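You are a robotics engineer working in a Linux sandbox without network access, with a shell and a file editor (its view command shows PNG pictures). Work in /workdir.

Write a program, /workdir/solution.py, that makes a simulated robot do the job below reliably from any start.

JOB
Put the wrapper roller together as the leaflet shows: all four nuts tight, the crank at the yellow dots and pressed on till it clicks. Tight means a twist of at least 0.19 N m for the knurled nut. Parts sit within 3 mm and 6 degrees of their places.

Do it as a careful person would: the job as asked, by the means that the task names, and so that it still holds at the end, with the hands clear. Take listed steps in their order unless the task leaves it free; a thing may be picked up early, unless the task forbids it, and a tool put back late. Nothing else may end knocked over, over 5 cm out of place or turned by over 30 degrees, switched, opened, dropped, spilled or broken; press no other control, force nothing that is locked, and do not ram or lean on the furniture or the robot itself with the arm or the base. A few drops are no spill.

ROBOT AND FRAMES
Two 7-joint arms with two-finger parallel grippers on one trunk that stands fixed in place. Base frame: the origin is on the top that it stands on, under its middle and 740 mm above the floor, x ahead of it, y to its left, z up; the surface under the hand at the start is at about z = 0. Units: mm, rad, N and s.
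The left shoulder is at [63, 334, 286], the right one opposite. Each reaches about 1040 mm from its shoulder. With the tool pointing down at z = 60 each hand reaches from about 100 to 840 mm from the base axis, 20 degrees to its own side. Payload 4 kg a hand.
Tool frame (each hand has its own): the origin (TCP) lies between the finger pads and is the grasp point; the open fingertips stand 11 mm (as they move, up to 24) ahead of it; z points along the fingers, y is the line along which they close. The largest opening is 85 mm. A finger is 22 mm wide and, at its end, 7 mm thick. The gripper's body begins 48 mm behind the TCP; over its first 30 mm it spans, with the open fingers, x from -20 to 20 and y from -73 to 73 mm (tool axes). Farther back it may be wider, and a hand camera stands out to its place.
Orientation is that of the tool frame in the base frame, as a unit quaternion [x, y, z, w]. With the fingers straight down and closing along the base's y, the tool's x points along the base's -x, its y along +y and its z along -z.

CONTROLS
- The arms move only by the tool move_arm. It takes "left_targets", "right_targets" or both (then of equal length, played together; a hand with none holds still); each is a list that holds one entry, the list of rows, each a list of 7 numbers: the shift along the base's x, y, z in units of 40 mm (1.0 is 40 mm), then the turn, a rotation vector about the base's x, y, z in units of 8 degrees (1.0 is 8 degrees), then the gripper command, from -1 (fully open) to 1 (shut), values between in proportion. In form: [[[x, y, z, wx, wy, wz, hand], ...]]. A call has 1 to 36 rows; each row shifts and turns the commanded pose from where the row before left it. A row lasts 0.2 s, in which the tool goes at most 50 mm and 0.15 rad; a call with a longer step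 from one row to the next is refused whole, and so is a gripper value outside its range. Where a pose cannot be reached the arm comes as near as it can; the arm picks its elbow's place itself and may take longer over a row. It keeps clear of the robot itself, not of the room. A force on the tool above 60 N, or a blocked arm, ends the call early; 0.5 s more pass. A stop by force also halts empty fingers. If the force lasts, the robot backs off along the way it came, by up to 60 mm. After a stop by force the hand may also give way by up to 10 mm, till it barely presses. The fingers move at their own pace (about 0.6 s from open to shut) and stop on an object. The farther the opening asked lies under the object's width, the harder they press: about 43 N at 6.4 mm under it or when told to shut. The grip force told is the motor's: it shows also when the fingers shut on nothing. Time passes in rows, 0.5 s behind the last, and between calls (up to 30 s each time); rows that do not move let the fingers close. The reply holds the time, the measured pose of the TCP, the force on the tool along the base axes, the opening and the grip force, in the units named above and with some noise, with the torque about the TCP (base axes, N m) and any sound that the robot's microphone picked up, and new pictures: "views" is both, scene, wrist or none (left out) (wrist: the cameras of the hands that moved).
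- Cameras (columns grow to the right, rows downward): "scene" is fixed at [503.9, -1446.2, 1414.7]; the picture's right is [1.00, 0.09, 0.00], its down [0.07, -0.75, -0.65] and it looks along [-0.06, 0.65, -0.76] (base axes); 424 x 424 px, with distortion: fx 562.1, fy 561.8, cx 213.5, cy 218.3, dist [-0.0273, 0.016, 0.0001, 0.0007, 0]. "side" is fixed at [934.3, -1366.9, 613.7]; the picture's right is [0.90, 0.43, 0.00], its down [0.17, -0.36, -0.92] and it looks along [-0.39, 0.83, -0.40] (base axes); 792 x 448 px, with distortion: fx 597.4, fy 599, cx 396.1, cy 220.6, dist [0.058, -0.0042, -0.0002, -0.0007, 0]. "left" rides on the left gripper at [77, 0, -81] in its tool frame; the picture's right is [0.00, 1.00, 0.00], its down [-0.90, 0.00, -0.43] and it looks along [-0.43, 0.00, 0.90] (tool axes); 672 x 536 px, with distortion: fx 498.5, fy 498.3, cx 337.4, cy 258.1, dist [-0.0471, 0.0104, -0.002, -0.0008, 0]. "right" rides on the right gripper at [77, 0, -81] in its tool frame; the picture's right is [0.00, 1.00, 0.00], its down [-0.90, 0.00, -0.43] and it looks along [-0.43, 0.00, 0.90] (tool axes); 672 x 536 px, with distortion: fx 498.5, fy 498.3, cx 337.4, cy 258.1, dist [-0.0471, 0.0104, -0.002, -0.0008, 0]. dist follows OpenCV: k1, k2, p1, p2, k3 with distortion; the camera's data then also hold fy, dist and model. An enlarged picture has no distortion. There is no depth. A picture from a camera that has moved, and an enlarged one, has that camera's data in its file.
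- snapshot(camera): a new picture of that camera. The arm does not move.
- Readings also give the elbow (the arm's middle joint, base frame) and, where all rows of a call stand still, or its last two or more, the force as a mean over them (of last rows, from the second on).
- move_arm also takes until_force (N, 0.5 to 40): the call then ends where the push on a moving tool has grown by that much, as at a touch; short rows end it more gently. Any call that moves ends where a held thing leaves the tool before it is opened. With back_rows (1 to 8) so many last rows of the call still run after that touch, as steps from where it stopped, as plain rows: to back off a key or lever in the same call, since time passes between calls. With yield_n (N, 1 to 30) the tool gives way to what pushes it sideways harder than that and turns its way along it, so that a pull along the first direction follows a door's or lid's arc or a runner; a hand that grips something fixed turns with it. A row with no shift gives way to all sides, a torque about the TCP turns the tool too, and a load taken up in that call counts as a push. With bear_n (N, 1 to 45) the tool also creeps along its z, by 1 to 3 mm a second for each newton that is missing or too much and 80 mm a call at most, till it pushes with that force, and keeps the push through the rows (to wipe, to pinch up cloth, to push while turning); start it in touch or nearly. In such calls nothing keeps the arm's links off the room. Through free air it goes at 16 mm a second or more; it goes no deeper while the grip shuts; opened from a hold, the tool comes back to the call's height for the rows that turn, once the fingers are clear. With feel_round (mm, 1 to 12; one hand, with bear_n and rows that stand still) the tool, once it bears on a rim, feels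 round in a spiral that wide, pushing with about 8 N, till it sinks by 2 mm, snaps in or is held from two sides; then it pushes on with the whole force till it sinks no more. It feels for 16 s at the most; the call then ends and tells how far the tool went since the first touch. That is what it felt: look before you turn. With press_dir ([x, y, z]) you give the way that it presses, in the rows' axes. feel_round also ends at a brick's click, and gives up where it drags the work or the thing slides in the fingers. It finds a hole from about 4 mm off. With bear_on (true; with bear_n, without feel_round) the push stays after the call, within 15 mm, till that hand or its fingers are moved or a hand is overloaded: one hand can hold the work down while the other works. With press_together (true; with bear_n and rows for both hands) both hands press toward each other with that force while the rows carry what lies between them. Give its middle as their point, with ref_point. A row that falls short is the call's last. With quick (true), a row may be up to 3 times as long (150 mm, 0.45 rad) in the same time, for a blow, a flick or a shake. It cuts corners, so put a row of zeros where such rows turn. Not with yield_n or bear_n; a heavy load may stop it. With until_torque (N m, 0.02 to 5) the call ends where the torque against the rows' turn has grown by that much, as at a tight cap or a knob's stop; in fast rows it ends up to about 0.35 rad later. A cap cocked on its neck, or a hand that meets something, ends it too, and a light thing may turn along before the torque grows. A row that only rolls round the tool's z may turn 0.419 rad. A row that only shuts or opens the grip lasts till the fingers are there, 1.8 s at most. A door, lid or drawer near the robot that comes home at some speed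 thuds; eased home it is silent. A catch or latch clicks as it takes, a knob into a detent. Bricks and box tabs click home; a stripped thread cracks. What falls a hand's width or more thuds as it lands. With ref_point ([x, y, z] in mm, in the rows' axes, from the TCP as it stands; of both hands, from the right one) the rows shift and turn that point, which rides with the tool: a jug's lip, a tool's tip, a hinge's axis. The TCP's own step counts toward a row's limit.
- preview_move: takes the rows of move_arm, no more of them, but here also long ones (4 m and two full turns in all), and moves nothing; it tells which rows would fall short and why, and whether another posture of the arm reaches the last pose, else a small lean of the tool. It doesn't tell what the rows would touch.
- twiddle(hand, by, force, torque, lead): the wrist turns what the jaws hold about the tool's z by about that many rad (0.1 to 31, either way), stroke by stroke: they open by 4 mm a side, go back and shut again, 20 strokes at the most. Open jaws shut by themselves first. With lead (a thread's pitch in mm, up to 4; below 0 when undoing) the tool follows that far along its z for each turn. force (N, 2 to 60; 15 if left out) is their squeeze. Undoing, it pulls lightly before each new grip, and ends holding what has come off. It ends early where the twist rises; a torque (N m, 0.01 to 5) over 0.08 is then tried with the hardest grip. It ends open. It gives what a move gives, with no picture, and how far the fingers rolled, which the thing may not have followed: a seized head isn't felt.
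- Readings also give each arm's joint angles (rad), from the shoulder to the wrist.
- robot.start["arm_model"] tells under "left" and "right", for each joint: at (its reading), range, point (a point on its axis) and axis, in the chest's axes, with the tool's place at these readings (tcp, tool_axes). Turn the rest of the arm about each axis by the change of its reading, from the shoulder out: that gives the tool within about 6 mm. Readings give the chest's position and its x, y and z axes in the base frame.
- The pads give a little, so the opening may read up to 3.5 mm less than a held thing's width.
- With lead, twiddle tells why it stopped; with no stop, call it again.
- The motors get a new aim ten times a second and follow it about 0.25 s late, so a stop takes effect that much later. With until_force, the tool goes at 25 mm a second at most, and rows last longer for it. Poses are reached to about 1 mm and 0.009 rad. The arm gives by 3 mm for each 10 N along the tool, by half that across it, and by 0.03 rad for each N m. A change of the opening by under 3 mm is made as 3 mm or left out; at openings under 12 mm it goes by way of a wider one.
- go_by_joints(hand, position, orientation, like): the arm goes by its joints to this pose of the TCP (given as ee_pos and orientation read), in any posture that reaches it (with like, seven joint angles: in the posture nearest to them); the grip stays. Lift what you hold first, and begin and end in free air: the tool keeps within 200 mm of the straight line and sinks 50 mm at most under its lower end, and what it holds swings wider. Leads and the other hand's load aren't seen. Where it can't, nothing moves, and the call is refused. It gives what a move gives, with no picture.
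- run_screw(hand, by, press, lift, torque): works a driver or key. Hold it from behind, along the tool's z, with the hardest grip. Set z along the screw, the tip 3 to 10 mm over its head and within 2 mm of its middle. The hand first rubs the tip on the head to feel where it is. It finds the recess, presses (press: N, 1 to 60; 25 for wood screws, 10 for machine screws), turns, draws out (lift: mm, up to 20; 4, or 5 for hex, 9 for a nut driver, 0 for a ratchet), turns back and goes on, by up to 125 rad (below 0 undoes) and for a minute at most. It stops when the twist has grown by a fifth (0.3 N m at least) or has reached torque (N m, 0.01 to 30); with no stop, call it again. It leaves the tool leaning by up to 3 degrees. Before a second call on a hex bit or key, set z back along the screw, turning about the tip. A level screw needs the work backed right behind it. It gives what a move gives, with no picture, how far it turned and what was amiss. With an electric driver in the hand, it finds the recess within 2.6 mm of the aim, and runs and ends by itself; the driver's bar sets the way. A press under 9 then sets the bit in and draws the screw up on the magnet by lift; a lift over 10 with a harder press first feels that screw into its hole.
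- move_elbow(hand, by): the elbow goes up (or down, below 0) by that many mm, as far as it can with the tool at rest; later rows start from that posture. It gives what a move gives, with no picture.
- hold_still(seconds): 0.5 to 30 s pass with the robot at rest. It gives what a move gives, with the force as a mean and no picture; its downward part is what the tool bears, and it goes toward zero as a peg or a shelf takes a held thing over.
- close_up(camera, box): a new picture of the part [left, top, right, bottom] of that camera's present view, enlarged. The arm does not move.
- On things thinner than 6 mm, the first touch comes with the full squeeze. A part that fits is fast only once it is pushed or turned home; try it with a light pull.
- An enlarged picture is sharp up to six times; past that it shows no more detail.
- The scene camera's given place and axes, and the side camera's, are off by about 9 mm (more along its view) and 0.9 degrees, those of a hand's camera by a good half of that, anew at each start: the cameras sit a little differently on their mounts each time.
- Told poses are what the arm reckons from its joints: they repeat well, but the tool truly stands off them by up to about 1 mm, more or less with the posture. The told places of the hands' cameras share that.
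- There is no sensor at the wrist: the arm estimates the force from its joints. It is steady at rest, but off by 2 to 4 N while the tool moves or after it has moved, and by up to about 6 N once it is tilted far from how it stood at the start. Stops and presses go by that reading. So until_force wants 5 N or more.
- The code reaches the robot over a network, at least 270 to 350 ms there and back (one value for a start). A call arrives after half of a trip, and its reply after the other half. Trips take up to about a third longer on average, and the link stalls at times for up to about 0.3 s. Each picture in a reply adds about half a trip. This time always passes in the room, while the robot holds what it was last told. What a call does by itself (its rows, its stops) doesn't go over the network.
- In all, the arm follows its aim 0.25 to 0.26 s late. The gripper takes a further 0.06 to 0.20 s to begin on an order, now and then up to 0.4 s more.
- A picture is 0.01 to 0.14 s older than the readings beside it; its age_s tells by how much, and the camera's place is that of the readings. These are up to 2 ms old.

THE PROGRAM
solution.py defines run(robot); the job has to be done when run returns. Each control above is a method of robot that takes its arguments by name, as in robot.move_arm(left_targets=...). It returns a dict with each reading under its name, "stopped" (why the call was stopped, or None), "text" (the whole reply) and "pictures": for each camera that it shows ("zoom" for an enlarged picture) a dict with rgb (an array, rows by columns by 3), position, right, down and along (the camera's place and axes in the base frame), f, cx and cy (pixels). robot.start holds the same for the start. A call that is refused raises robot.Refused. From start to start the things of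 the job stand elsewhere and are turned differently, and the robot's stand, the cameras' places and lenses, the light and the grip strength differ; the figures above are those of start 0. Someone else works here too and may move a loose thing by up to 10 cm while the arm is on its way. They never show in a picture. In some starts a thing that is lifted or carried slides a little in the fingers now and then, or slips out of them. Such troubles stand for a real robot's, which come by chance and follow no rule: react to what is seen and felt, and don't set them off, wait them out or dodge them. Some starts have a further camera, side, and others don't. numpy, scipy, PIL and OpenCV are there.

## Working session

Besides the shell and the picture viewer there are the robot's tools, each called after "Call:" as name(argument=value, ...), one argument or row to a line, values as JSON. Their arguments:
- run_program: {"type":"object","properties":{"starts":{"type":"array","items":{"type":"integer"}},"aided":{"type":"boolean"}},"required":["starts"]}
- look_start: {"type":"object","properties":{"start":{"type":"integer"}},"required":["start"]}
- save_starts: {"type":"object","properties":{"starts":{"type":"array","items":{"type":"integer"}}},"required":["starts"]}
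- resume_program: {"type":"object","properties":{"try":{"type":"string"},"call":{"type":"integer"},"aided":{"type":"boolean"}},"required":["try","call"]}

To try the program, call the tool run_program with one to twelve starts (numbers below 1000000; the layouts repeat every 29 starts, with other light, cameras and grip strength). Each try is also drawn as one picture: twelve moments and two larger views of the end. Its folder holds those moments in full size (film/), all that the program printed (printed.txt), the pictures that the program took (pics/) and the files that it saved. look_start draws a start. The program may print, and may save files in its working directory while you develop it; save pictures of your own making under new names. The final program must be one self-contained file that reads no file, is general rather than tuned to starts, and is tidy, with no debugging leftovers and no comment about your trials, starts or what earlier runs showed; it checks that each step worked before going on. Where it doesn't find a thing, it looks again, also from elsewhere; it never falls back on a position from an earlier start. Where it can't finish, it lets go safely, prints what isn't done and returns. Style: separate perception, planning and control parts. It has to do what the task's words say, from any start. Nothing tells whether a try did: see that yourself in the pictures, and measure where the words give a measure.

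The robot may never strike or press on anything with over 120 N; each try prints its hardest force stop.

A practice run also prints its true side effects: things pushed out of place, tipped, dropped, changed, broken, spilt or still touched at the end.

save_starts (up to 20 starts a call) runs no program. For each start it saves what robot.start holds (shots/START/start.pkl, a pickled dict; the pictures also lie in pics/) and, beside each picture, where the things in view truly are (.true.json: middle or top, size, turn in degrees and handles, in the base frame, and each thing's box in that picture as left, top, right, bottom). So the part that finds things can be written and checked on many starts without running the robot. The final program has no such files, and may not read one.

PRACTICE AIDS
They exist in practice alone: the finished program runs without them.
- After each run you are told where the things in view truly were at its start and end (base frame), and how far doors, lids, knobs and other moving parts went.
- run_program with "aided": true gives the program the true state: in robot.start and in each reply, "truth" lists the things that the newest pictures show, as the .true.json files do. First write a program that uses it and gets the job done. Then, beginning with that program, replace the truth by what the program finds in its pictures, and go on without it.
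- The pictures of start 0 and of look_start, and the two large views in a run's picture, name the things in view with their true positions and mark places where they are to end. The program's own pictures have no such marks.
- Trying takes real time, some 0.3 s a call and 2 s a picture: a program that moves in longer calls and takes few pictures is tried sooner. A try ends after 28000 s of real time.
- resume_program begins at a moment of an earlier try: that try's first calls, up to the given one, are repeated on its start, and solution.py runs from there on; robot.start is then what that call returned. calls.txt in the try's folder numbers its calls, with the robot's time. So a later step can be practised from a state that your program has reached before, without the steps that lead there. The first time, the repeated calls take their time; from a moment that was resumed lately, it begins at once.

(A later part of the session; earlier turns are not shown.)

View /workdir/runs/042_start41/film.png

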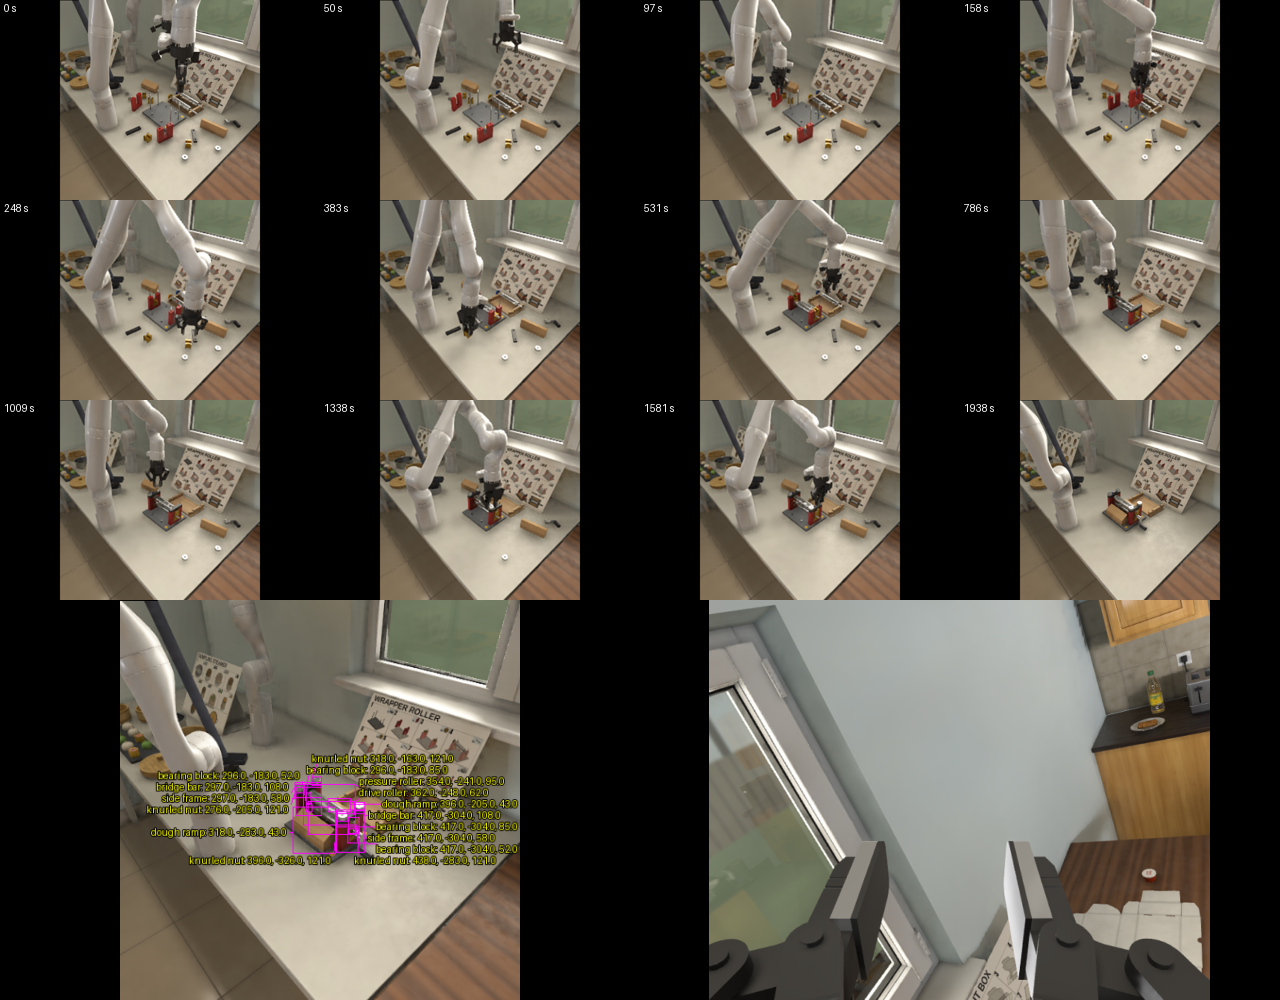

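```bash
cd /workdir && cp solution.py final_v1.py && cp -r src src_v5 && cat src/h_job.py
```

```text
class Job:
    """The whole assembly."""

    def __init__(self, robot):
        self.world = World([])
        self.right, self.left = (Hand(robot, side, self.world) for side in ("right", "left"))
        shoulders = [hand.arm.kinematics.shoulder for hand in (self.right, self.left)]
        self.world.room.append(Body(stand_shape(shoulders), np.eye(4), "stand"))
        self.hand = self.right
        self.grey = None
        self.last_seen = {}

    def use(self, hand):
        """Go on with this hand, the other one out of the way."""
        if hand is not self.hand:
            log("USE", hand.side)
            self.hand.park()
            self.hand = hand
        hand.unpark()
        if not hand.calibrated:
            hand.calibrate(self.world.plate)

    def find_workplace(self):
        """Find the plate, calibrate the camera on it, and find what stands behind it."""
        hand, world = self.hand, self.world
        for spot in ((380, -300, 0), (300, -220, 0), (330, -380, 0), (420, -220, 0), (250, -300, 0), (450, -400, 0)):
            view = hand.look_at(np.array(spot, float), 470, 90 * DEG)
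            plate = view and find_plate(view, world.room)
            if plate:
                break
        else:
            raise Setback("the plate was not found")
        world.plate, views = hand.calibrate(plate)
        self.grey = plate_grey(views, world.plate)
        wall = Body(WALL, world.plate.pose @ pose(LEAFLET_Y * Y), "wall")
        world.room.append(wall)
        for facing in (105, 60, 150):
            view = hand.look_at(place(world.plate.pose, (0, CRADLE_Y, 40)), 400, heading(world.plate.pose) + facing * DEG)
            found = find_rollers(view, world.plate, self.grey) if view else []
            views += [view] if view else []
            if len(found) == 3:
                break
        else:
            raise Setback("the rollers were not found")
        world.room += [found[0], find_leaflet(views, world.plate)]
        world.loose += found[1:]
        return views

    def notice(self, view, all_rests):
        """Add the missing parts that a view shows; they oust those that it should show and does not."""
        world = self.world
        doubtful = [body for body in world.loose for others in [world.bodies(body)]
                    if view.sight(body, others) > 0.7 and not sighted(view, body, others)]
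        for kind in ("frame", "ramp", "block", "bar", "crank", "nut", "drive roller", "pressure roller"):
            if kind in world.missing(*doubtful):
                rests = [up for tier in PARTS[kind].tiers[:None if all_rests else 1] for up in tier[:4]]
                world.loose += find_parts(view, kind, rests, self.grey, world.bodies(*doubtful), world.on_bench)
        for body in doubtful:
            ousted = body.kind not in world.missing(*doubtful) or any(map(body.overlaps, world.loose_but(*doubtful)))
            log("  doubtful", body.kind, body.centre, ousted)
            if ousted:
                world.loose.remove(body)

    def survey(self, centre, radius, views=(), all_rests=False):
        """Look over the table about a point until no part is missing."""
        world = self.world
        spots = world.spots(30)
        spots = spots[norm((spots - centre)[:, :2]) < radius]
        views = list(views)
        for _ in range(20):
            for view in views:
                self.notice(view, all_rests)
            for view in views:
                spots = spots[~covered(view, spots, world.bodies())]
            spots = spots[np.min([body.distance(spots + 5 * Z) for body in world.bodies()], 0) > 8]
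            log("survey", len(spots), world.missing())
            if not world.missing() or not len(spots):
                return
            weights = np.exp(-2 * (norm(spots - centre) / radius) ** 2)
            target = spots[np.argmax((norm(spots[:, None] - spots) < 150) @ weights)]
            views = list(filter(None, [self.hand.look_at(target, 430)]))
            spots = spots[norm(spots - target) > (45 if views else 100)]

    def look_round(self, spot):
        """Views of a spot from three sides."""
        facing = heading(self.hand.arm.aim @ TOOL_DOWN)
        views = [self.hand.look_at(spot * (1, 1, 0) + 35 * Z, 320, facing + turn * DEG, -10 * DEG) for turn in (0, 110, -110)]
        return list(filter(None, views))

    def look_under(self):
        """Slanting views of the plate under the rollers."""
        plate = self.world.plate.pose
        views = [self.hand.look_at(place(plate, (x, 0, PLATE_TOP + 8)), 320, heading(plate) + turn * DEG, 20 * DEG)
                 for x, turn in ((-25, 105), (25, 75), (25, -75), (-25, -105))]
        return list(filter(None, views))

    def examine(self, kind, spot, step, guesses=()):
        """Look from several sides for a part that fell about a spot; it may have gone onto its guides or into its seat."""
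        world, hand, seat = self.world, self.hand, self.world.plate.pose @ step.seat
        guided = kind == step.kind != "crank" and norm((spot - seat[:3, 3])[:2]) < 60
        if guided:
            guesses = [*guesses, *(Body(PARTS[kind].shape, pose(height * Z) @ seat, kind)
                                   for height in np.arange(0, step.entry + step.release[2, 3] + 3, 3))]
        views = self.look_round(spot)
        body = find_fallen(views, kind, self.grey, world.bodies(), spot, guesses)
        if not body and "drive roller" in world.fitted and norm((spot - world.plate.centre)[:2]) < 130:
            body = find_fallen(self.look_under(), kind, self.grey, world.bodies(), world.plate.centre, guesses)
        if body and not world.is_mirage(body):
            shift, tilt = misplacement(body, seat)
            guided = guided and norm(shift[:2]) < 3 and tilt < 6 * DEG
            log("  examined", shift, tilt / DEG)
            if guided and kind == "nut" and abs(shift[2] - THREAD_LENGTH) < 3:
                hand.run_down(step)
            elif guided and kind != "nut" and abs(shift[2]) < 2.5:
                world.fitted[step.name] = body.at(seat)
            else:
                world.loose.append(body)
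        return views

    def rummage(self, centre, radius, step, views=()):
        """Look over the table for parts that may lie any way up, and make sure of each from several sides."""
        known = self.world.loose_but()
        self.survey(centre, radius, views, all_rests=True)
        for body in self.world.loose_but(*known):
            self.world.loose.remove(body)
            self.examine(body.kind, body.centre, step, [body])

    def search(self, lost, step):
        """Look for a part about where it was lost."""
        kind, spot = lost.body.kind, lost.body.centre * (1, 1, 0)
        self.last_seen[kind] = spot
        self.hand.clear_off()
        views = self.examine(kind, spot, step, [lost.body]) if lost.fallen else []
        if kind in self.world.missing():
            self.use(self.right)
            if lost.fallen:
                self.rummage(spot, 260, step, views)
            else:
                self.survey(spot, 160)
                if kind in self.world.missing():
                    self.examine(kind, spot, step, [lost.body])

    def hunt(self, step):
        """Look everywhere for the part that a step needs."""
        world, middle = self.world, self.world.plate.centre * (1, 1, 0)
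        self.use(self.right)
        self.rummage(middle, 620, step)
        spot = self.last_seen.get(step.kind, middle)
        for place_to_look in [spot, middle, *circle(spot, Z, 180, 6)[0]]:
            if step.kind not in world.missing():
                return
            if world.on_bench(place_to_look):
                self.examine(step.kind, place_to_look, step)

    def fit_one(self, step, parts, taker):
        """Take one of some parts straight to its seat, if possible not across the work; False if none lies well."""
        world = self.world
        plans = [(plan[0] + 5 * (place(inverse(world.plate.pose), body.centre)[0] * step.seat[0, 3] < 0), plan[1], body)
                 for body in parts
                 for plan in [taker.planner.direct(body, step, world.bodies(body))] if plan]
        if plans:
            _, grasp, body = min(plans, key=lambda plan: plan[0])
            self.use(taker)
            taker.pick(body, grasp)
            taker.insert(step)
        return bool(plans)

    def move_one(self, step, parts, taker):
        """Set one of some parts down where it lies better for a step (if any); gives False if there is no way."""
        for body, hand in itertools.product(parts, (self.right, self.left)):
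            plan = hand.planner.relay(body, step, taker.planner)
            if plan:
                log("  RELAY", body.kind, hand.side, plan[1][0].centre)
                self.use(hand)
                hand.pick(body, plan[0])
                hand.put_down(*plan[1])
                return True
        return False

    def attempt(self, step):
        """Fit a part for a step, or else move something so that one can be fitted; fallen parts come first."""
        world = self.world
        parts = [body for body in world.loose if body.kind == step.kind]
        strays = [body for body in parts if world.on_plate(body)]
        for group in (strays, [body for body in parts if body not in strays]):
            for taker in (hand for hand in (self.right, self.left) if group and hand.planner.serves(step)):
                blockers = (other for body in group for other in self.right.planner.blockers(body))
                if self.fit_one(step, group, taker) or self.move_one(step, group, taker) \
                        or group is strays and self.move_one(None, group, taker) or self.move_one(None, blockers, taker):
                    return
        world.loose.remove(parts[0])
        world.mirages.append(parts[0].centre)
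        raise Lost("can't be gripped where it lies", parts[0])

    def set_aside(self):
        """Put down whatever the hand still holds."""
        hand = self.hand
        if hand.load:
            held = hand.load.at(hand.arm.tool @ hand.load.pose)
            for release in sorted(releases(held.kind, hand.grasp), key=lambda way: (PARTS[held.kind].tier(way.rest), way.cost)):
                put = hand.planner.shelf(held, hand.grasp, release, hand.planner, lambda put: True)
                if put:
                    return hand.put_down(*put)
        hand.lay_down()

    def prepare(self):
        self.left.park()
        views = self.find_workplace()
        for _ in range(2):
            if self.world.missing():
                self.survey(self.world.plate.centre * (1, 1, 0), 620, views)
            views = []

    def do(self, step):
        """Do one step, recovering from what goes wrong on the way."""
        world, clue, reason, hunts = self.world, None, "", 2
        for _ in range(24):
            try:
                self.set_aside()
                at_hand = any(body.kind == step.kind for body in world.loose)
                if clue:
                    lost, clue = clue, None
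                    self.search(lost, step)
                elif step.kind in world.missing() and hunts > at_hand:
                    hunts -= 1
                    self.hunt(step)
                elif at_hand:
                    self.attempt(step)
                else:
                    reason = f"no {step.kind} was found"
            except Lost as lost:
                log("LOST", lost)
                clue, reason = lost, lost
            except Setback as setback:
                log("SETBACK", setback)
                reason = setback
            if step.name in world.fitted:
                return
        raise Setback(reason)

    def stand_down(self):
        """Put down whatever is still held, and take the hand clear of the work."""
        for action in (self.set_aside, self.hand.lay_down, self.hand.clear_off, self.hand.park):
            with contextlib.suppress(Setback):
                action()


def run(robot):
    job = Job(robot)
    try:
        job.prepare()
        for step in STEPS:
            job.do(step)
    except Setback as reason:
        print(f"Stopped: {reason}.")
    finally:
        job.stand_down()
        undone = [step.name for step in STEPS if step.name not in job.world.fitted]
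        print(f"Not done: {', '.join(undone)}." if undone else "The wrapper roller is put together.")
```

```bash
cd /workdir && cat src/e_planning.py
```

```text
# ======================================================================================
# PLANNING: what the arm can reach, and along which way
# ======================================================================================

def tool_pose(position, facing, lean=0.0):
    """The tool with its camera facing a compass direction; a lean above 0 points the fingers that way too."""
    return pose(position) @ spin(Z, facing) @ spin(Y, -lean) @ TOOL_DOWN


class Kinematics:
    """One arm's joints, from the model that the robot tells."""

    def __init__(self, start, side):
        model = start["arm_model"][side]
        chest = pose(start["chest position"], np.array(start["chest axes"], float).T)
        self.at, self.limits = np.array(model["at"]), np.array(model["range"])
        self.points = place(chest, model["point"])
        self.axes = unit(np.array(model["axis"]) @ chest[:3, :3].T)
        self.tool = chest @ pose(model["tcp"], Rotation.from_matrix(np.array(model["tool_axes"]).T).as_matrix())
        self.shoulder = np.r_[self.points[0, :2], self.points[1, 2]]
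        self.upper_arm, self.forearm = norm(self.points[3] - self.points[1]), norm(self.points[5] - self.points[3])
        self.hand_length = norm(self.tool[:3, 3] - self.points[5])
        self.spans = [np.sqrt(self.upper_arm ** 2 + self.forearm ** 2 + 2 * self.upper_arm * self.forearm * np.cos(bend))
                      for bend in self.limits[3, ::-1]]

    def wrist(self, tool):
        return tool[:3, 3] - self.hand_length * tool[:3, 2]

    def slack(self, tool):
        """How far the wrist is from the nearest and the farthest that it can be from the shoulder."""
        span = norm(self.wrist(tool) - self.shoulder)
        return min(span - self.spans[0], self.spans[1] - span)

    def droop(self, tool):
        """The upper arm's angle from the upright with the elbow on top; about 0 the arm loses its way."""
        offset = self.wrist(tool) - self.shoulder
        span = norm(offset)
        cosine = (self.upper_arm ** 2 + span ** 2 - self.forearm ** 2) / (2 * self.upper_arm * span)
        return np.arccos(offset[2] / span) - np.arccos(np.clip(cosine, -1, 1))

    def bends(self, tool):
        """The last three joints' angles with the elbow on top; of the last, only its size."""
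        offset, droop = self.wrist(tool) - self.shoulder, self.droop(tool)
        forearm = unit(offset - self.upper_arm * np.r_[np.sin(droop) * unit(offset[:2]), np.cos(droop)])
        side, hinge = unit(np.cross(Z, offset)), unit(np.cross(forearm, tool[:3, 2]))
        return np.arccos(np.clip([side @ hinge, forearm @ tool[:3, 2], -tool[:3, 1] @ hinge], -1, 1))

    def forward(self, joints):
        """The tool's pose, and each joint's point and axis."""
        carried, points, axes = np.eye(4), [], []
        for point, axis, turn in zip(self.points, self.axes, joints - self.at):
            points.append(place(carried, point))
            axes.append(carried[:3, :3] @ axis)
            turned = spin(axis, turn)
            turned[:3, 3] = point - turned[:3, :3] @ point
            carried = carried @ turned
        return carried @ self.tool, np.array(points), np.array(axes)

    def solve(self, tool, seed, margin=0.04):
        """Joint angles near a seed that reach a pose, or None."""
        joints = np.array(seed, float)
        for _ in range(60):
            now, points, axes = self.forward(joints)
            error = np.r_[tool[:3, 3] - now[:3, 3], 300 * rotation_between(now, tool)]
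            if norm(error) < 1:
                return joints
            jacobian = np.c_[np.cross(axes, now[:3, 3] - points), 300 * axes].T
            step = jacobian.T @ np.linalg.solve(jacobian @ jacobian.T + 100 * np.eye(6), error)
            joints = np.clip(joints + step * min(1, 0.4 / np.abs(step).max()), *(self.limits + (margin, -margin)).T)
        return None

    def posture(self, tool):
        """A posture for a pose with the elbow up and the joints far from their ends, or None."""
        if self.slack(tool) < 0:
            return None
        bearing = np.arctan2(*(self.wrist(tool) - self.shoulder)[1::-1]) * np.sign(self.axes[0, 2])
        found = [self.solve(tool, [bearing, 0.6, 0, 1.5, roll, 1.0, twist])
                 for roll, twist in ((0, 0), (0, -2), (0, 2), (-1.3, 0), (1.3, 0))]
        found = [joints for joints in found if joints is not None]
        return min(found, key=lambda joints: norm(joints[[2, 2, 4, 6]])) if found else None

    def polar(self, tool):
        """A pose as seen from the shoulder: bearing, radius, height, lean (two numbers) and twist."""
        x, y, z = tool[:3, 3] - self.shoulder * (1, 1, 0)
        local = spin(Z, -np.arctan2(y, x)) @ tool @ TOOL_DOWN
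        lean = unit(np.cross(Z, local[:3, 2])) * np.arccos(np.clip(local[2, 2], -1, 1))
        twist = heading(pose(turn=-lean) @ local) % (2 * np.pi)
        return np.array([np.arctan2(y, x), np.hypot(x, y), z, lean[0], lean[1], twist])

    def from_polar(self, values):
        bearing, radius, z, lean_x, lean_y, twist = values
        return (pose(self.shoulder * (1, 1, 0)) @ spin(Z, bearing) @ pose((radius, 0, z), (lean_x, lean_y, 0))
                @ spin(Z, twist) @ TOOL_DOWN)

    def swings(self, start, goal):
        """Ways from pose to pose round the shoulder; the first ones keep the last joint off its end."""
        a, b = self.polar(start), self.polar(goal)
        other = b - np.r_[np.zeros(5), 2 * np.pi * np.sign(b[5] - a[5])]
        for end in (b, other):
            middle = (a + end) / 2
            for via in (middle, np.r_[end[0], a[1], middle[2:]], np.r_[a[0], end[1], middle[2:]],
                        np.r_[np.clip(middle[0], -0.8, 0.8), 330, middle[2:]]):
                path = []
                for first, last in ((a, via), (via, end)):
                    count = int(np.ceil(max(np.abs((last - first) / (0.2, 100, 100, 0.3, 0.3, 0.6)).max(), 1)))
                    path += [self.from_polar(first + (last - first) * k / count) for k in range(1, count + 1)]
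                yield path

    def within_reach(self, tool, spare=12.0):
        """A pose, drawn toward the shoulder or pushed off it, and its lean eased, as far as the arm needs."""
        for _ in range(6):
            offset = self.wrist(tool) - self.shoulder
            span = np.clip(norm(offset), self.spans[0] + spare, self.spans[1] - spare)
            radius = np.sqrt(max(span ** 2 - offset[2] ** 2, 0))
            tool = pose(np.r_[unit(offset[:2]) * radius - offset[:2], 0]) @ tool
            excess = self.bends(tool)[1] - self.limits[5, 1] + 0.07
            if excess < 0:
                break
            tool = nudged(tool, np.r_[0, 0, 0, -(0.6 * excess + 0.01) * unit(np.cross(Z, offset))], tool[:3, 3])
        return tool

    def effort(self, tool):
        """A cost for holding a pose, which grows as a joint nears its end or the arm loses its way; infinite out of reach."""
        slack = self.slack(tool)
        if slack < 6:
            return np.inf
        roll, bend, twist = self.bends(tool)
        if bend > self.limits[5, 1] - 0.1:
            return np.inf
        strains = [1.5 * (twist - 130 * DEG) / (50 * DEG), 0.5 * (1 - slack / 40), 2 * (0.15 - self.droop(tool)),
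                   2 * (bend - 1.75), 3 * (0.35 - bend), 0.7 * (roll - 1.2)]
        return sum(max(strain, 0) for strain in strains)


def between(a, b, share):
    return pose(a[:3, 3] + share * (b[:3, 3] - a[:3, 3]), share * rotation_between(a, b)) @ pose(turn=a[:3, :3])


def subdivided(path, stride=35.0):
    """The poses along a path after its first, at most a stride apart."""
    poses = []
    for a, b in zip(path, path[1:]):
        count = int(np.ceil(max(norm(b[:3, 3] - a[:3, 3]), 150 * norm(rotation_between(a, b)), 1) / stride))
        poses += [between(a, b, k / count) for k in range(1, count + 1)]
    return poses


def backed(tool, distance):
    return tool @ pose(-distance * Z)


def over_nut(nut, tool):
    """The tool upright on a nut, facing as it does."""
    return tool_pose(nut[:3, 3] + (2 + tip_reach(25)) * Z, heading(tool @ spin(Z, -np.pi / 2)) + np.pi / 2)


def hand_at(tool, opening):
    return Body(hand_shape(int(min(round(opening), FULL_OPENING))), tool)


def clearance(mover, bodies):
    return min([mover.gap_to(body) for body in bodies] + [30.0])


@dataclass
class World:
    """What is known to stand where."""
    room: list
    plate: Body = None
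    loose: list = field(default_factory=list)
    fitted: dict = field(default_factory=dict)
    mirages: list = field(default_factory=list)

    def loose_but(self, *without):
        return [body for body in self.loose if body not in without]

    def bodies(self, *without):
        known = self.room + [self.plate] + self.loose + list(self.fitted.values())
        return [body for body in known if body is not None and body not in without]

    def missing(self, *without):
        """The kinds of which fewer are known than the steps need."""
        known = [body.kind for body in self.bodies(*without)]
        return [kind for kind in PARTS if known.count(kind) < sum(step.kind == kind for step in STEPS)]

    def on_bench(self, point):
        x, y, _ = place(inverse(self.plate.pose), point).T
        return (np.abs(x) < 560) & (np.abs(y) < 400)

    def on_plate(self, body):
        return body.corners[:, 2].max() > PLATE_TOP and body.gap_to(self.plate) < 2 or any(
            body.gap_to(other) < 2 for other in self.fitted.values())

    def is_mirage(self, body):
        """Whether a part was twice believed to lie just there, and did not."""
        return sum(norm(body.centre - spot) < 6 for spot in self.mirages) > 1

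    def spots(self, pitch):
        """Points on the table about the plate, with nothing known on them."""
        spots = place(self.plate.pose, [(x, y, 0) for x in np.arange(-510, 511, pitch) for y in np.arange(-360, 361, pitch)])
        return spots[np.min([body.distance(spots + 5 * Z) for body in self.bodies()], 0) > 8]


@dataclass
class Grasp:
    """The tool's pose in a part's frame, the part's width there, the opening to come with and the shifts to leave by."""
    tool: np.ndarray
    width: float
    cost: float = 0.0
    opening: float = None
    way_out: tuple = ()


@dataclass
class Release:
    """A way to let a part go over the table: with one direction on top and from some height, to fall to a rest."""
    top: np.ndarray
    height: float
    rest: np.ndarray
    cost: float


def releases(kind, grasp):
    """For each rest that a grasp can give a part, the release that comes nearest to it.

    A part that lies on one finger has to stand on the table when it is let go; else it may drop a little.
    """
    shape, back, tilts = PARTS[kind].shape, -grasp.tool[:3, 2], np.arange(0, 90, 3)[:, None] * DEG
    shut, opened = (hand_at(grasp.tool, grasp.width + play).corners for play in (0, 10))
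    for rest in PARTS[kind].rests:
        tops = unit(np.cos(tilts) * rest + np.sin(tilts) * unit(back - rest * (back @ rest)))
        bottom, propped = (shape.corners @ tops.T).min(0), np.abs(tops @ grasp.tool[:3, 1]) > 0.3
        height = np.maximum(bottom - np.where(propped, (shut @ tops.T).min(0), (opened @ tops.T).min(0) - 1.5), 0)
        fall = tops @ shape.skin.mean(0) - bottom
        for i in np.flatnonzero((tops @ back > 0.45) & (height < np.where(propped, 0.5, 4)))[:1]:
            past_balance = PARTS[kind].topples_to(tops[min(i + 4 + int(height[i]), len(tops) - 1)]) @ rest > 0.98
            if i == 0 or past_balance and grasp.width < 45 and fall[i] < fall[0] + 22:
                lean = np.arccos(min(tops[i] @ back, 1))
                yield Release(tops[i], height[i], rest, (fall[i] - fall[0]) / 1.5 + height[i] / 4 + 2 * lean ** 2)


class Planner:
    """Chooses viewpoints, grasps, places to put things and the ways between them."""

    LEANS = np.array([0, -10, 10, -20, 20, -32, 32, -45, 45, -58]) * DEG
    TRAVEL_HEIGHT = ROD_TOP + 18

    def __init__(self, kinematics, world):
        self.kinematics, self.world = kinematics, world
        self.failed = []

    def effort(self, tool):
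        """A cost for working at a pose; it grows with each failure there."""
        alike = sum(norm(tool[:3, 3] - other[:3, 3]) < 9 and norm(rotation_between(tool, other)) < 7 * DEG
                    for other in self.failed)
        return self.kinematics.effort(tool) + 2.0 * alike

    def viewpoints(self, mount, target, distance, facing, best_lean):
        """Tool poses from which the camera sees a point, first those that face and lean most nearly as asked."""
        found = []
        for way, lean, stretch in itertools.product(np.arange(0, 360, 20) * DEG, np.array([-22, -10, 2, 14, 26]) * DEG,
                                                    (1, 0.8)):
            tool = tool_pose((0, 0, 0), way, lean)
            tool[:3, 3] = target - place(tool @ mount, (0, 0, distance * stretch))
            cost = abs(lean - best_lean) + 3 * (1 - stretch) + 0.25 * abs(wrap(way - facing)) + self.kinematics.effort(tool)
            if np.isfinite(cost) and self.kinematics.slack(tool) > 20 and tool[2, 3] > self.TRAVEL_HEIGHT + 15 \
                    and abs(self.kinematics.polar(tool)[0]) < 1.5:
                found.append((cost, len(found), tool))
        for _, _, tool in sorted(found):
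            eye, bodies = place(tool, mount[:3, 3]), self.world.bodies()
            near = [body for body in bodies if body.distance(target[None])[0] > 5]
            if not any(body.hides(eye, target[None], 3)[0] for body in near) and self.room_for(tool, 85, bodies) > 25:
                yield tool

    @staticmethod
    def room_for(tool, opening, bodies, load=None):
        """The least gap between the hand with its load and some bodies; below 0 if the hand meets the table."""
        hand = hand_at(tool, opening)
        if hand.corners[:, 2].min() < 0.8:
            return -1.0
        return min([clearance(hand, bodies)] + ([clearance(load.at(tool @ load.pose), bodies)] if load else []))

    def headroom(self, tool, opening, load):
        """How far a pose lies below the height to travel at: over everything, or with a load just over what is near."""
        hand = hand_at(tool, opening)
        if load is None:
            return max(self.TRAVEL_HEIGHT - hand.corners[:, 2].min(), 0)
        points = np.vstack([place(tool, hand.shape.skin), place(tool @ load.pose, load.shape.skin)])
        floor = np.full(len(points), 10.0)
        for body in self.world.bodies():
            top = body.corners[:, 2].max()
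            if top < 2 * ROD_TOP and norm((body.centre - tool[:3, 3])[:2]) < body.shape.radius + 300:
                over = (points[:, :2] @ body.outline[:, :2].T + body.outline[:, 2]).max(1) < 18
                floor[over] = np.maximum(floor[over], top)
        return (floor + 15 - points[:, 2]).max()

    def routes(self, start, goal, opening, load):
        """Ways from pose to pose, up, across and down, that keep clear of all known bodies."""
        bodies, within_reach = self.world.bodies(), self.kinematics.within_reach

        def free(path, most):
            needed = min([most] + [self.room_for(tool, opening, bodies, load) - 2 for tool in (path[0], path[-1])])
            return all(self.room_for(tool, opening, bodies, load) >= needed for tool in subdivided(path))

        for extra in (0, 70, 180):
            first, last = (within_reach(pose((max(self.headroom(tool, opening, load), 0) + extra) * Z) @ tool)
                           for tool in (start, goal))
            if free([start, first], 8) and free([last, goal], 8):
                for swing in self.kinematics.swings(first, last):
                    tools = [first] + [within_reach(tool) for tool in (subdivided([first] + swing, 40) if load else swing)]
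                    heights = np.array([tool[2, 3] + self.headroom(tool, opening, load) + extra * bool(load) for tool in tools])
                    heights = np.r_[first[2, 3], maximum_filter1d(heights, 3 if load else 1)[1:-1], last[2, 3]]
                    heights = np.minimum(np.maximum.accumulate(heights), np.maximum.accumulate(heights[::-1])[::-1])
                    path = [within_reach(pose((height - tool[2, 3]) * Z) @ tool) for tool, height in zip(tools, heights)]
                    if free(path, 12):
                        yield path + [goal]

    def aloft(self, tool, opening, load):
        """A pose, raised till the hand and its load can swing over everything."""
        movers = [hand_at(tool, opening)] + ([load.at(tool @ load.pose)] if load else [])
        bottom = min(body.corners[:, 2].min() for body in movers)
        return self.kinematics.within_reach(pose(max(self.TRAVEL_HEIGHT + 70 - bottom, 0) * Z) @ tool)

    def home(self):
        """A pose in which the arm is at ease, pointing down over the table."""
        shoulder, middle = self.kinematics.shoulder, self.world.plate.centre if self.world.plate else 380 * X - 300 * Y
        bearing = np.arctan2(*(middle - shoulder)[1::-1])
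        return tool_pose((*(shoulder[:2] + 400 * unit((middle - shoulder)[:2])), 340), bearing + np.pi)

    def hops(self, joints, goal, opening, load):
        """Good postures, over a pose or else at home, into which the arm can swing by its joints."""
        arm, bodies = self.kinematics, self.world.bodies()
        for tool in (self.aloft(goal, opening, load), self.home()):
            posture = arm.posture(tool)
            if posture is not None:
                rooms = [self.room_for(arm.forward(joints + share * (posture - joints))[0], opening, bodies, load)
                         for share in np.linspace(0, 1, 25)]
                if min(rooms) > min(15, rooms[0] - 3):
                    yield posture

    def carries(self, body, grasp, goal):
        """Whether there is a way for a part from where it lies to a pose."""
        start, load = pose(sum(grasp.way_out[-1:], 0 * Z)) @ body.pose @ grasp.tool, body.at(inverse(grasp.tool))
        planner = Planner(self.kinematics, replace(self.world, loose=self.world.loose_but(body)))
        return next(planner.routes(start, goal @ grasp.tool, grasp.width, load), None) is not None

    def holds(self, body):
        """All grasps from above of a part as it lies, whatever the arm's reach and whatever stands round it."""
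        part, skin, floor = PARTS[body.kind], place(body.pose, body.shape.skin), body.corners[:, 2].min() + 2
        for lean, pinch, side in itertools.product(self.LEANS, part.pinches, (-1, 1)):
            axis = body.pose[:3, :3] @ pinch.axis
            slant = np.arcsin(np.clip(axis[2], -1, 1))
            if abs(slant) < (40 if part.spindle is None else 10) * DEG:
                askew = pose(place(body.pose, pinch.point), -slant * unit(np.cross(Z, axis)))
                edge = 9 * np.clip(lean / (40 * DEG), -1, 1)
                tool = tool_pose(((11 - abs(edge)) * abs(np.sin(lean)) - pinch.depth) * Z,
                                 np.arctan2(axis[1], axis[0]) + side * np.pi / 2, lean)
                tool = askew @ tool @ pose((-edge, 0, -tip_reach(pinch.width)))
                lack = floor - Body(finger_shape(round(pinch.width)), tool).corners[:, 2].min() + 6 * abs(slant)
                tool[:3, 3] += askew[:3, 2] * max(lack, 0) / np.cos(slant)
                x, y, z = place(inverse(tool), skin).T
                y = y[(np.abs(x) < 10) & (z < tip_reach(pinch.width) - 1) & (np.abs(y) < pinch.width / 2 + 4)]
                if len(y) and min(y.max(), -y.min()) > pinch.width / 2 - 3 and np.ptp(y) < pinch.width + 1.5:
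                    yield Grasp(inverse(body.pose) @ tool, pinch.width, pinch.cost + 2.5 * abs(lean) + 3 * abs(slant))

    def grasps(self, body):
        """The grasps of a part that the arm can reach, the easiest first."""
        found = [replace(grasp, cost=grasp.cost + self.effort(body.pose @ grasp.tool)) for grasp in self.holds(body)]
        return sorted((grasp for grasp in found if np.isfinite(grasp.cost)), key=lambda grasp: grasp.cost)

    def way_out(self, body, grasp, others):
        """How to lift a gripped part: straight up off another thing, or along the fingers; None if there is no room."""
        tool, needed = body.pose @ grasp.tool, min(2, clearance(body, others) - 1)
        ways = [(6 * Z, 28 * Z)] if body.corners[:, 2].min() > 5 else []
        for first, last in ways + [(rise * Z, rise * Z - length * tool[:3, 2]) for rise, length in ((6, 22), (2, 60))]:
            shifts = [pose(shift) for shift in (first, (first + last) / 2, last, last + 25 * Z)]
            if all(clearance(body.at(shift @ body.pose), others) > needed
                   and self.room_for(shift @ tool, grasp.width, others) > 0 for shift in shifts):
                return first, last
        return None

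    def usable(self, body, grasp, others):
        """The grasp with the opening that leaves most room to go in and out, or None if there is no room."""
        tool = body.pose @ grasp.tool
        for play, needed in ((20, 8), (14, 4), (9, 2)):
            opening = min(grasp.width + play, FULL_OPENING)
            if all(self.room_for(backed(tool, distance), opening, others) >= needed for distance in (0, 30, 65)) \
                    and hand_at(tool, opening).gap_to(body) > 0.5:
                way_out = self.way_out(body, grasp, others)
                return way_out and Grasp(grasp.tool, grasp.width, grasp.cost + (20 - play) / 20, opening, way_out)
        return None

    def fitting(self, step, grasp, others):
        """With a grasp, the best of a part's poses for letting it go at its seat: (cost, its turn) or None."""
        found = []
        for turn in PARTS[step.kind].turns:
            tool = self.world.plate.pose @ step.seat @ step.release @ turn @ grasp.tool
            way = self.world.plate.pose[:3, :3] @ step.way
            stages = [pose(way * share * (step.entry + 5)) @ tool for share in (0, 0.3, 0.6, 1)]
            lean = np.arccos(np.clip(-tool[2, 2], -1, 1))
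            cost = max(map(self.effort, stages))
            if step.kind == "nut":
                cost = max(cost, self.kinematics.effort(over_nut(self.world.plate.pose @ step.seat, tool)))
            if lean < 36 * DEG and np.isfinite(cost):
                found.append((cost, len(found), turn, stages))
        for cost, _, turn, stages in sorted(found):
            room = min(self.room_for(tool, grasp.width + 5, others) for tool in stages)
            if room > 0.5:
                return cost + 0.5 * max(0, 1 - room / 5), turn
        return None

    def over_seat(self, step, turn):
        """The pose that a part is carried to before it goes down to its seat."""
        plate = self.world.plate.pose
        there = plate @ pose((step.entry + 12) * np.array(step.way)) @ step.seat @ step.release @ turn
        return pose(max(ROD_TOP + 15 - place(there, PARTS[step.kind].shape.corners)[:, 2].min(), 0) * Z) @ there

    def direct(self, body, step, others):
        """The best grasp that takes an upright part straight to its seat: (cost, grasp) or None."""
        best, trials = None, 4
        for grasp in self.grasps(body) if tilt_of(body) < 30 * DEG else []:
            if not trials or best and grasp.cost >= best[0]:
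                break
            fit = self.fitting(step, grasp, others)
            grasp = fit and self.usable(body, grasp, others)
            if grasp and (not best or grasp.cost + fit[0] < best[0]):
                if self.carries(body, grasp, self.over_seat(step, fit[1])):
                    best = grasp.cost + fit[0], grasp
                else:
                    trials -= 1
        return best

    def serves(self, step):
        """Whether the arm can do a step at all, given a part that lies well."""
        part = resting(step.kind, PARTS[step.kind].rests[0], np.zeros(3), 0)
        others = self.world.bodies(*self.world.loose)
        fits = (self.fitting(step, grasp, others) for grasp in self.holds(part))
        return any(fit and fit[0] < 3 for fit in fits)

    def free_spots(self, body, taker):
        """Roomy spots on the table within easy reach of this arm and of the taker, the best first."""
        world, size = self.world, body.shape.radius
        spots = world.spots(35)
        room = np.min([other.distance(spots + 10 * Z) for other in world.bodies(body)], 0) - size
        elbow_room = np.min([other.distance(spots + height * Z) for other in world.room for height in (100, 250)], 0)
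        strain = np.max([np.abs(norm((spots - p.kinematics.shoulder)[:, :2]) - 440) for p in (self, taker)], 0) / 200
        cost = (strain + strain ** 4 + norm(spots - body.centre) / 400 - np.minimum(room, 50) / 25
                - np.minimum(elbow_room, 200) / 100)
        x, y, _ = place(inverse(world.plate.pose), spots).T
        safe = (room > min(8, 30 - 0.6 * size)) & (elbow_room > 90) & (np.abs(x) + size < 385) & (y - size > -250) & (y < 200)
        spots = spots[safe][np.argsort(cost[safe])]
        while len(spots):
            yield spots[0]
            spots = spots[norm(spots - spots[0]) > 55]

    def shelf(self, body, grasp, release, taker, handy):
        """Where to let a part go so that it comes to lie handy: (the part at rest, its pose on release) or None."""
        others, trials = self.world.bodies(body), 5
        for spot in itertools.islice(self.free_spots(body, taker), 10):
            options = [pose(release.height * Z) @ resting(body.kind, release.top, spot, yaw).pose
                       for yaw in np.arange(0, 360, 30) * DEG]
            for there in sorted(options, key=lambda option: self.effort(option @ grasp.tool))[:8:2]:
                tool = there @ grasp.tool
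                room = min(self.room_for(pose(6 * Z) @ backed(tool, distance), grasp.width + 10, others)
                           for distance in (0, 25, 50))
                if trials and self.effort(tool) < 0.6 and min(room, clearance(body.at(there), others)) > 8:
                    turn = upward(there[:3, :3] @ release.rest) @ there @ inverse(upward(release.rest))
                    put = resting(body.kind, release.rest, spot, heading(turn))
                    if handy(put) and self.carries(body, grasp, backed(tool, 35) @ inverse(grasp.tool)):
                        return put, there
                    trials -= 1
        return None

    def regrasps(self, body, others):
        """The grasps of a part with their releases: (its tier afterwards, grasp, release), the most upright first."""
        options = [(PARTS[body.kind].tier(release.rest), grasp.cost + release.cost, grasp, release)
                   for grasp in self.grasps(body) for release in releases(body.kind, grasp)]
        options.sort(key=lambda option: option[:2])
        for tier, alike in itertools.groupby(options, lambda option: option[0]):
            usable = ((tier, self.usable(body, grasp, others), release) for _, _, grasp, release in alike)
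            yield from itertools.islice((option for option in usable if option[1]), 5)

    def goes_on(self, body, step, others):
        """Whether the arm can take a part to its seat, or else set it down more upright."""
        tier = PARTS[body.kind].tier(body.pose[2, :3])
        if tier == 0:
            return self.direct(body, step, others) is not None
        return next(self.regrasps(body, others), [tier])[0] < tier

    def relay(self, body, step, taker):
        """How to set a part down so that a taker gets on with a step (if any): (grasp, how to put it down) or None."""
        others = self.world.bodies(body)
        for _, grasp, release in self.regrasps(body, others):
            put = self.shelf(body, grasp, release, taker, lambda put: step is None or taker.goes_on(put, step, others))
            if put:
                return grasp, put
        return None

    def blockers(self, body):
        """The loose neighbours that keep a part from being gripped, first those that alone do so."""
        def grippable(*without):
            return any(self.usable(body, grasp, self.world.bodies(body, *without)) for grasp in self.grasps(body))

        near = [other for other in self.world.loose_but(body) if other.gap_to(body, 80) < 80]
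        if grippable() or not grippable(*near):
            return []
        return sorted(near, key=lambda other: (not grippable(other), other.gap_to(body, 80)))
```

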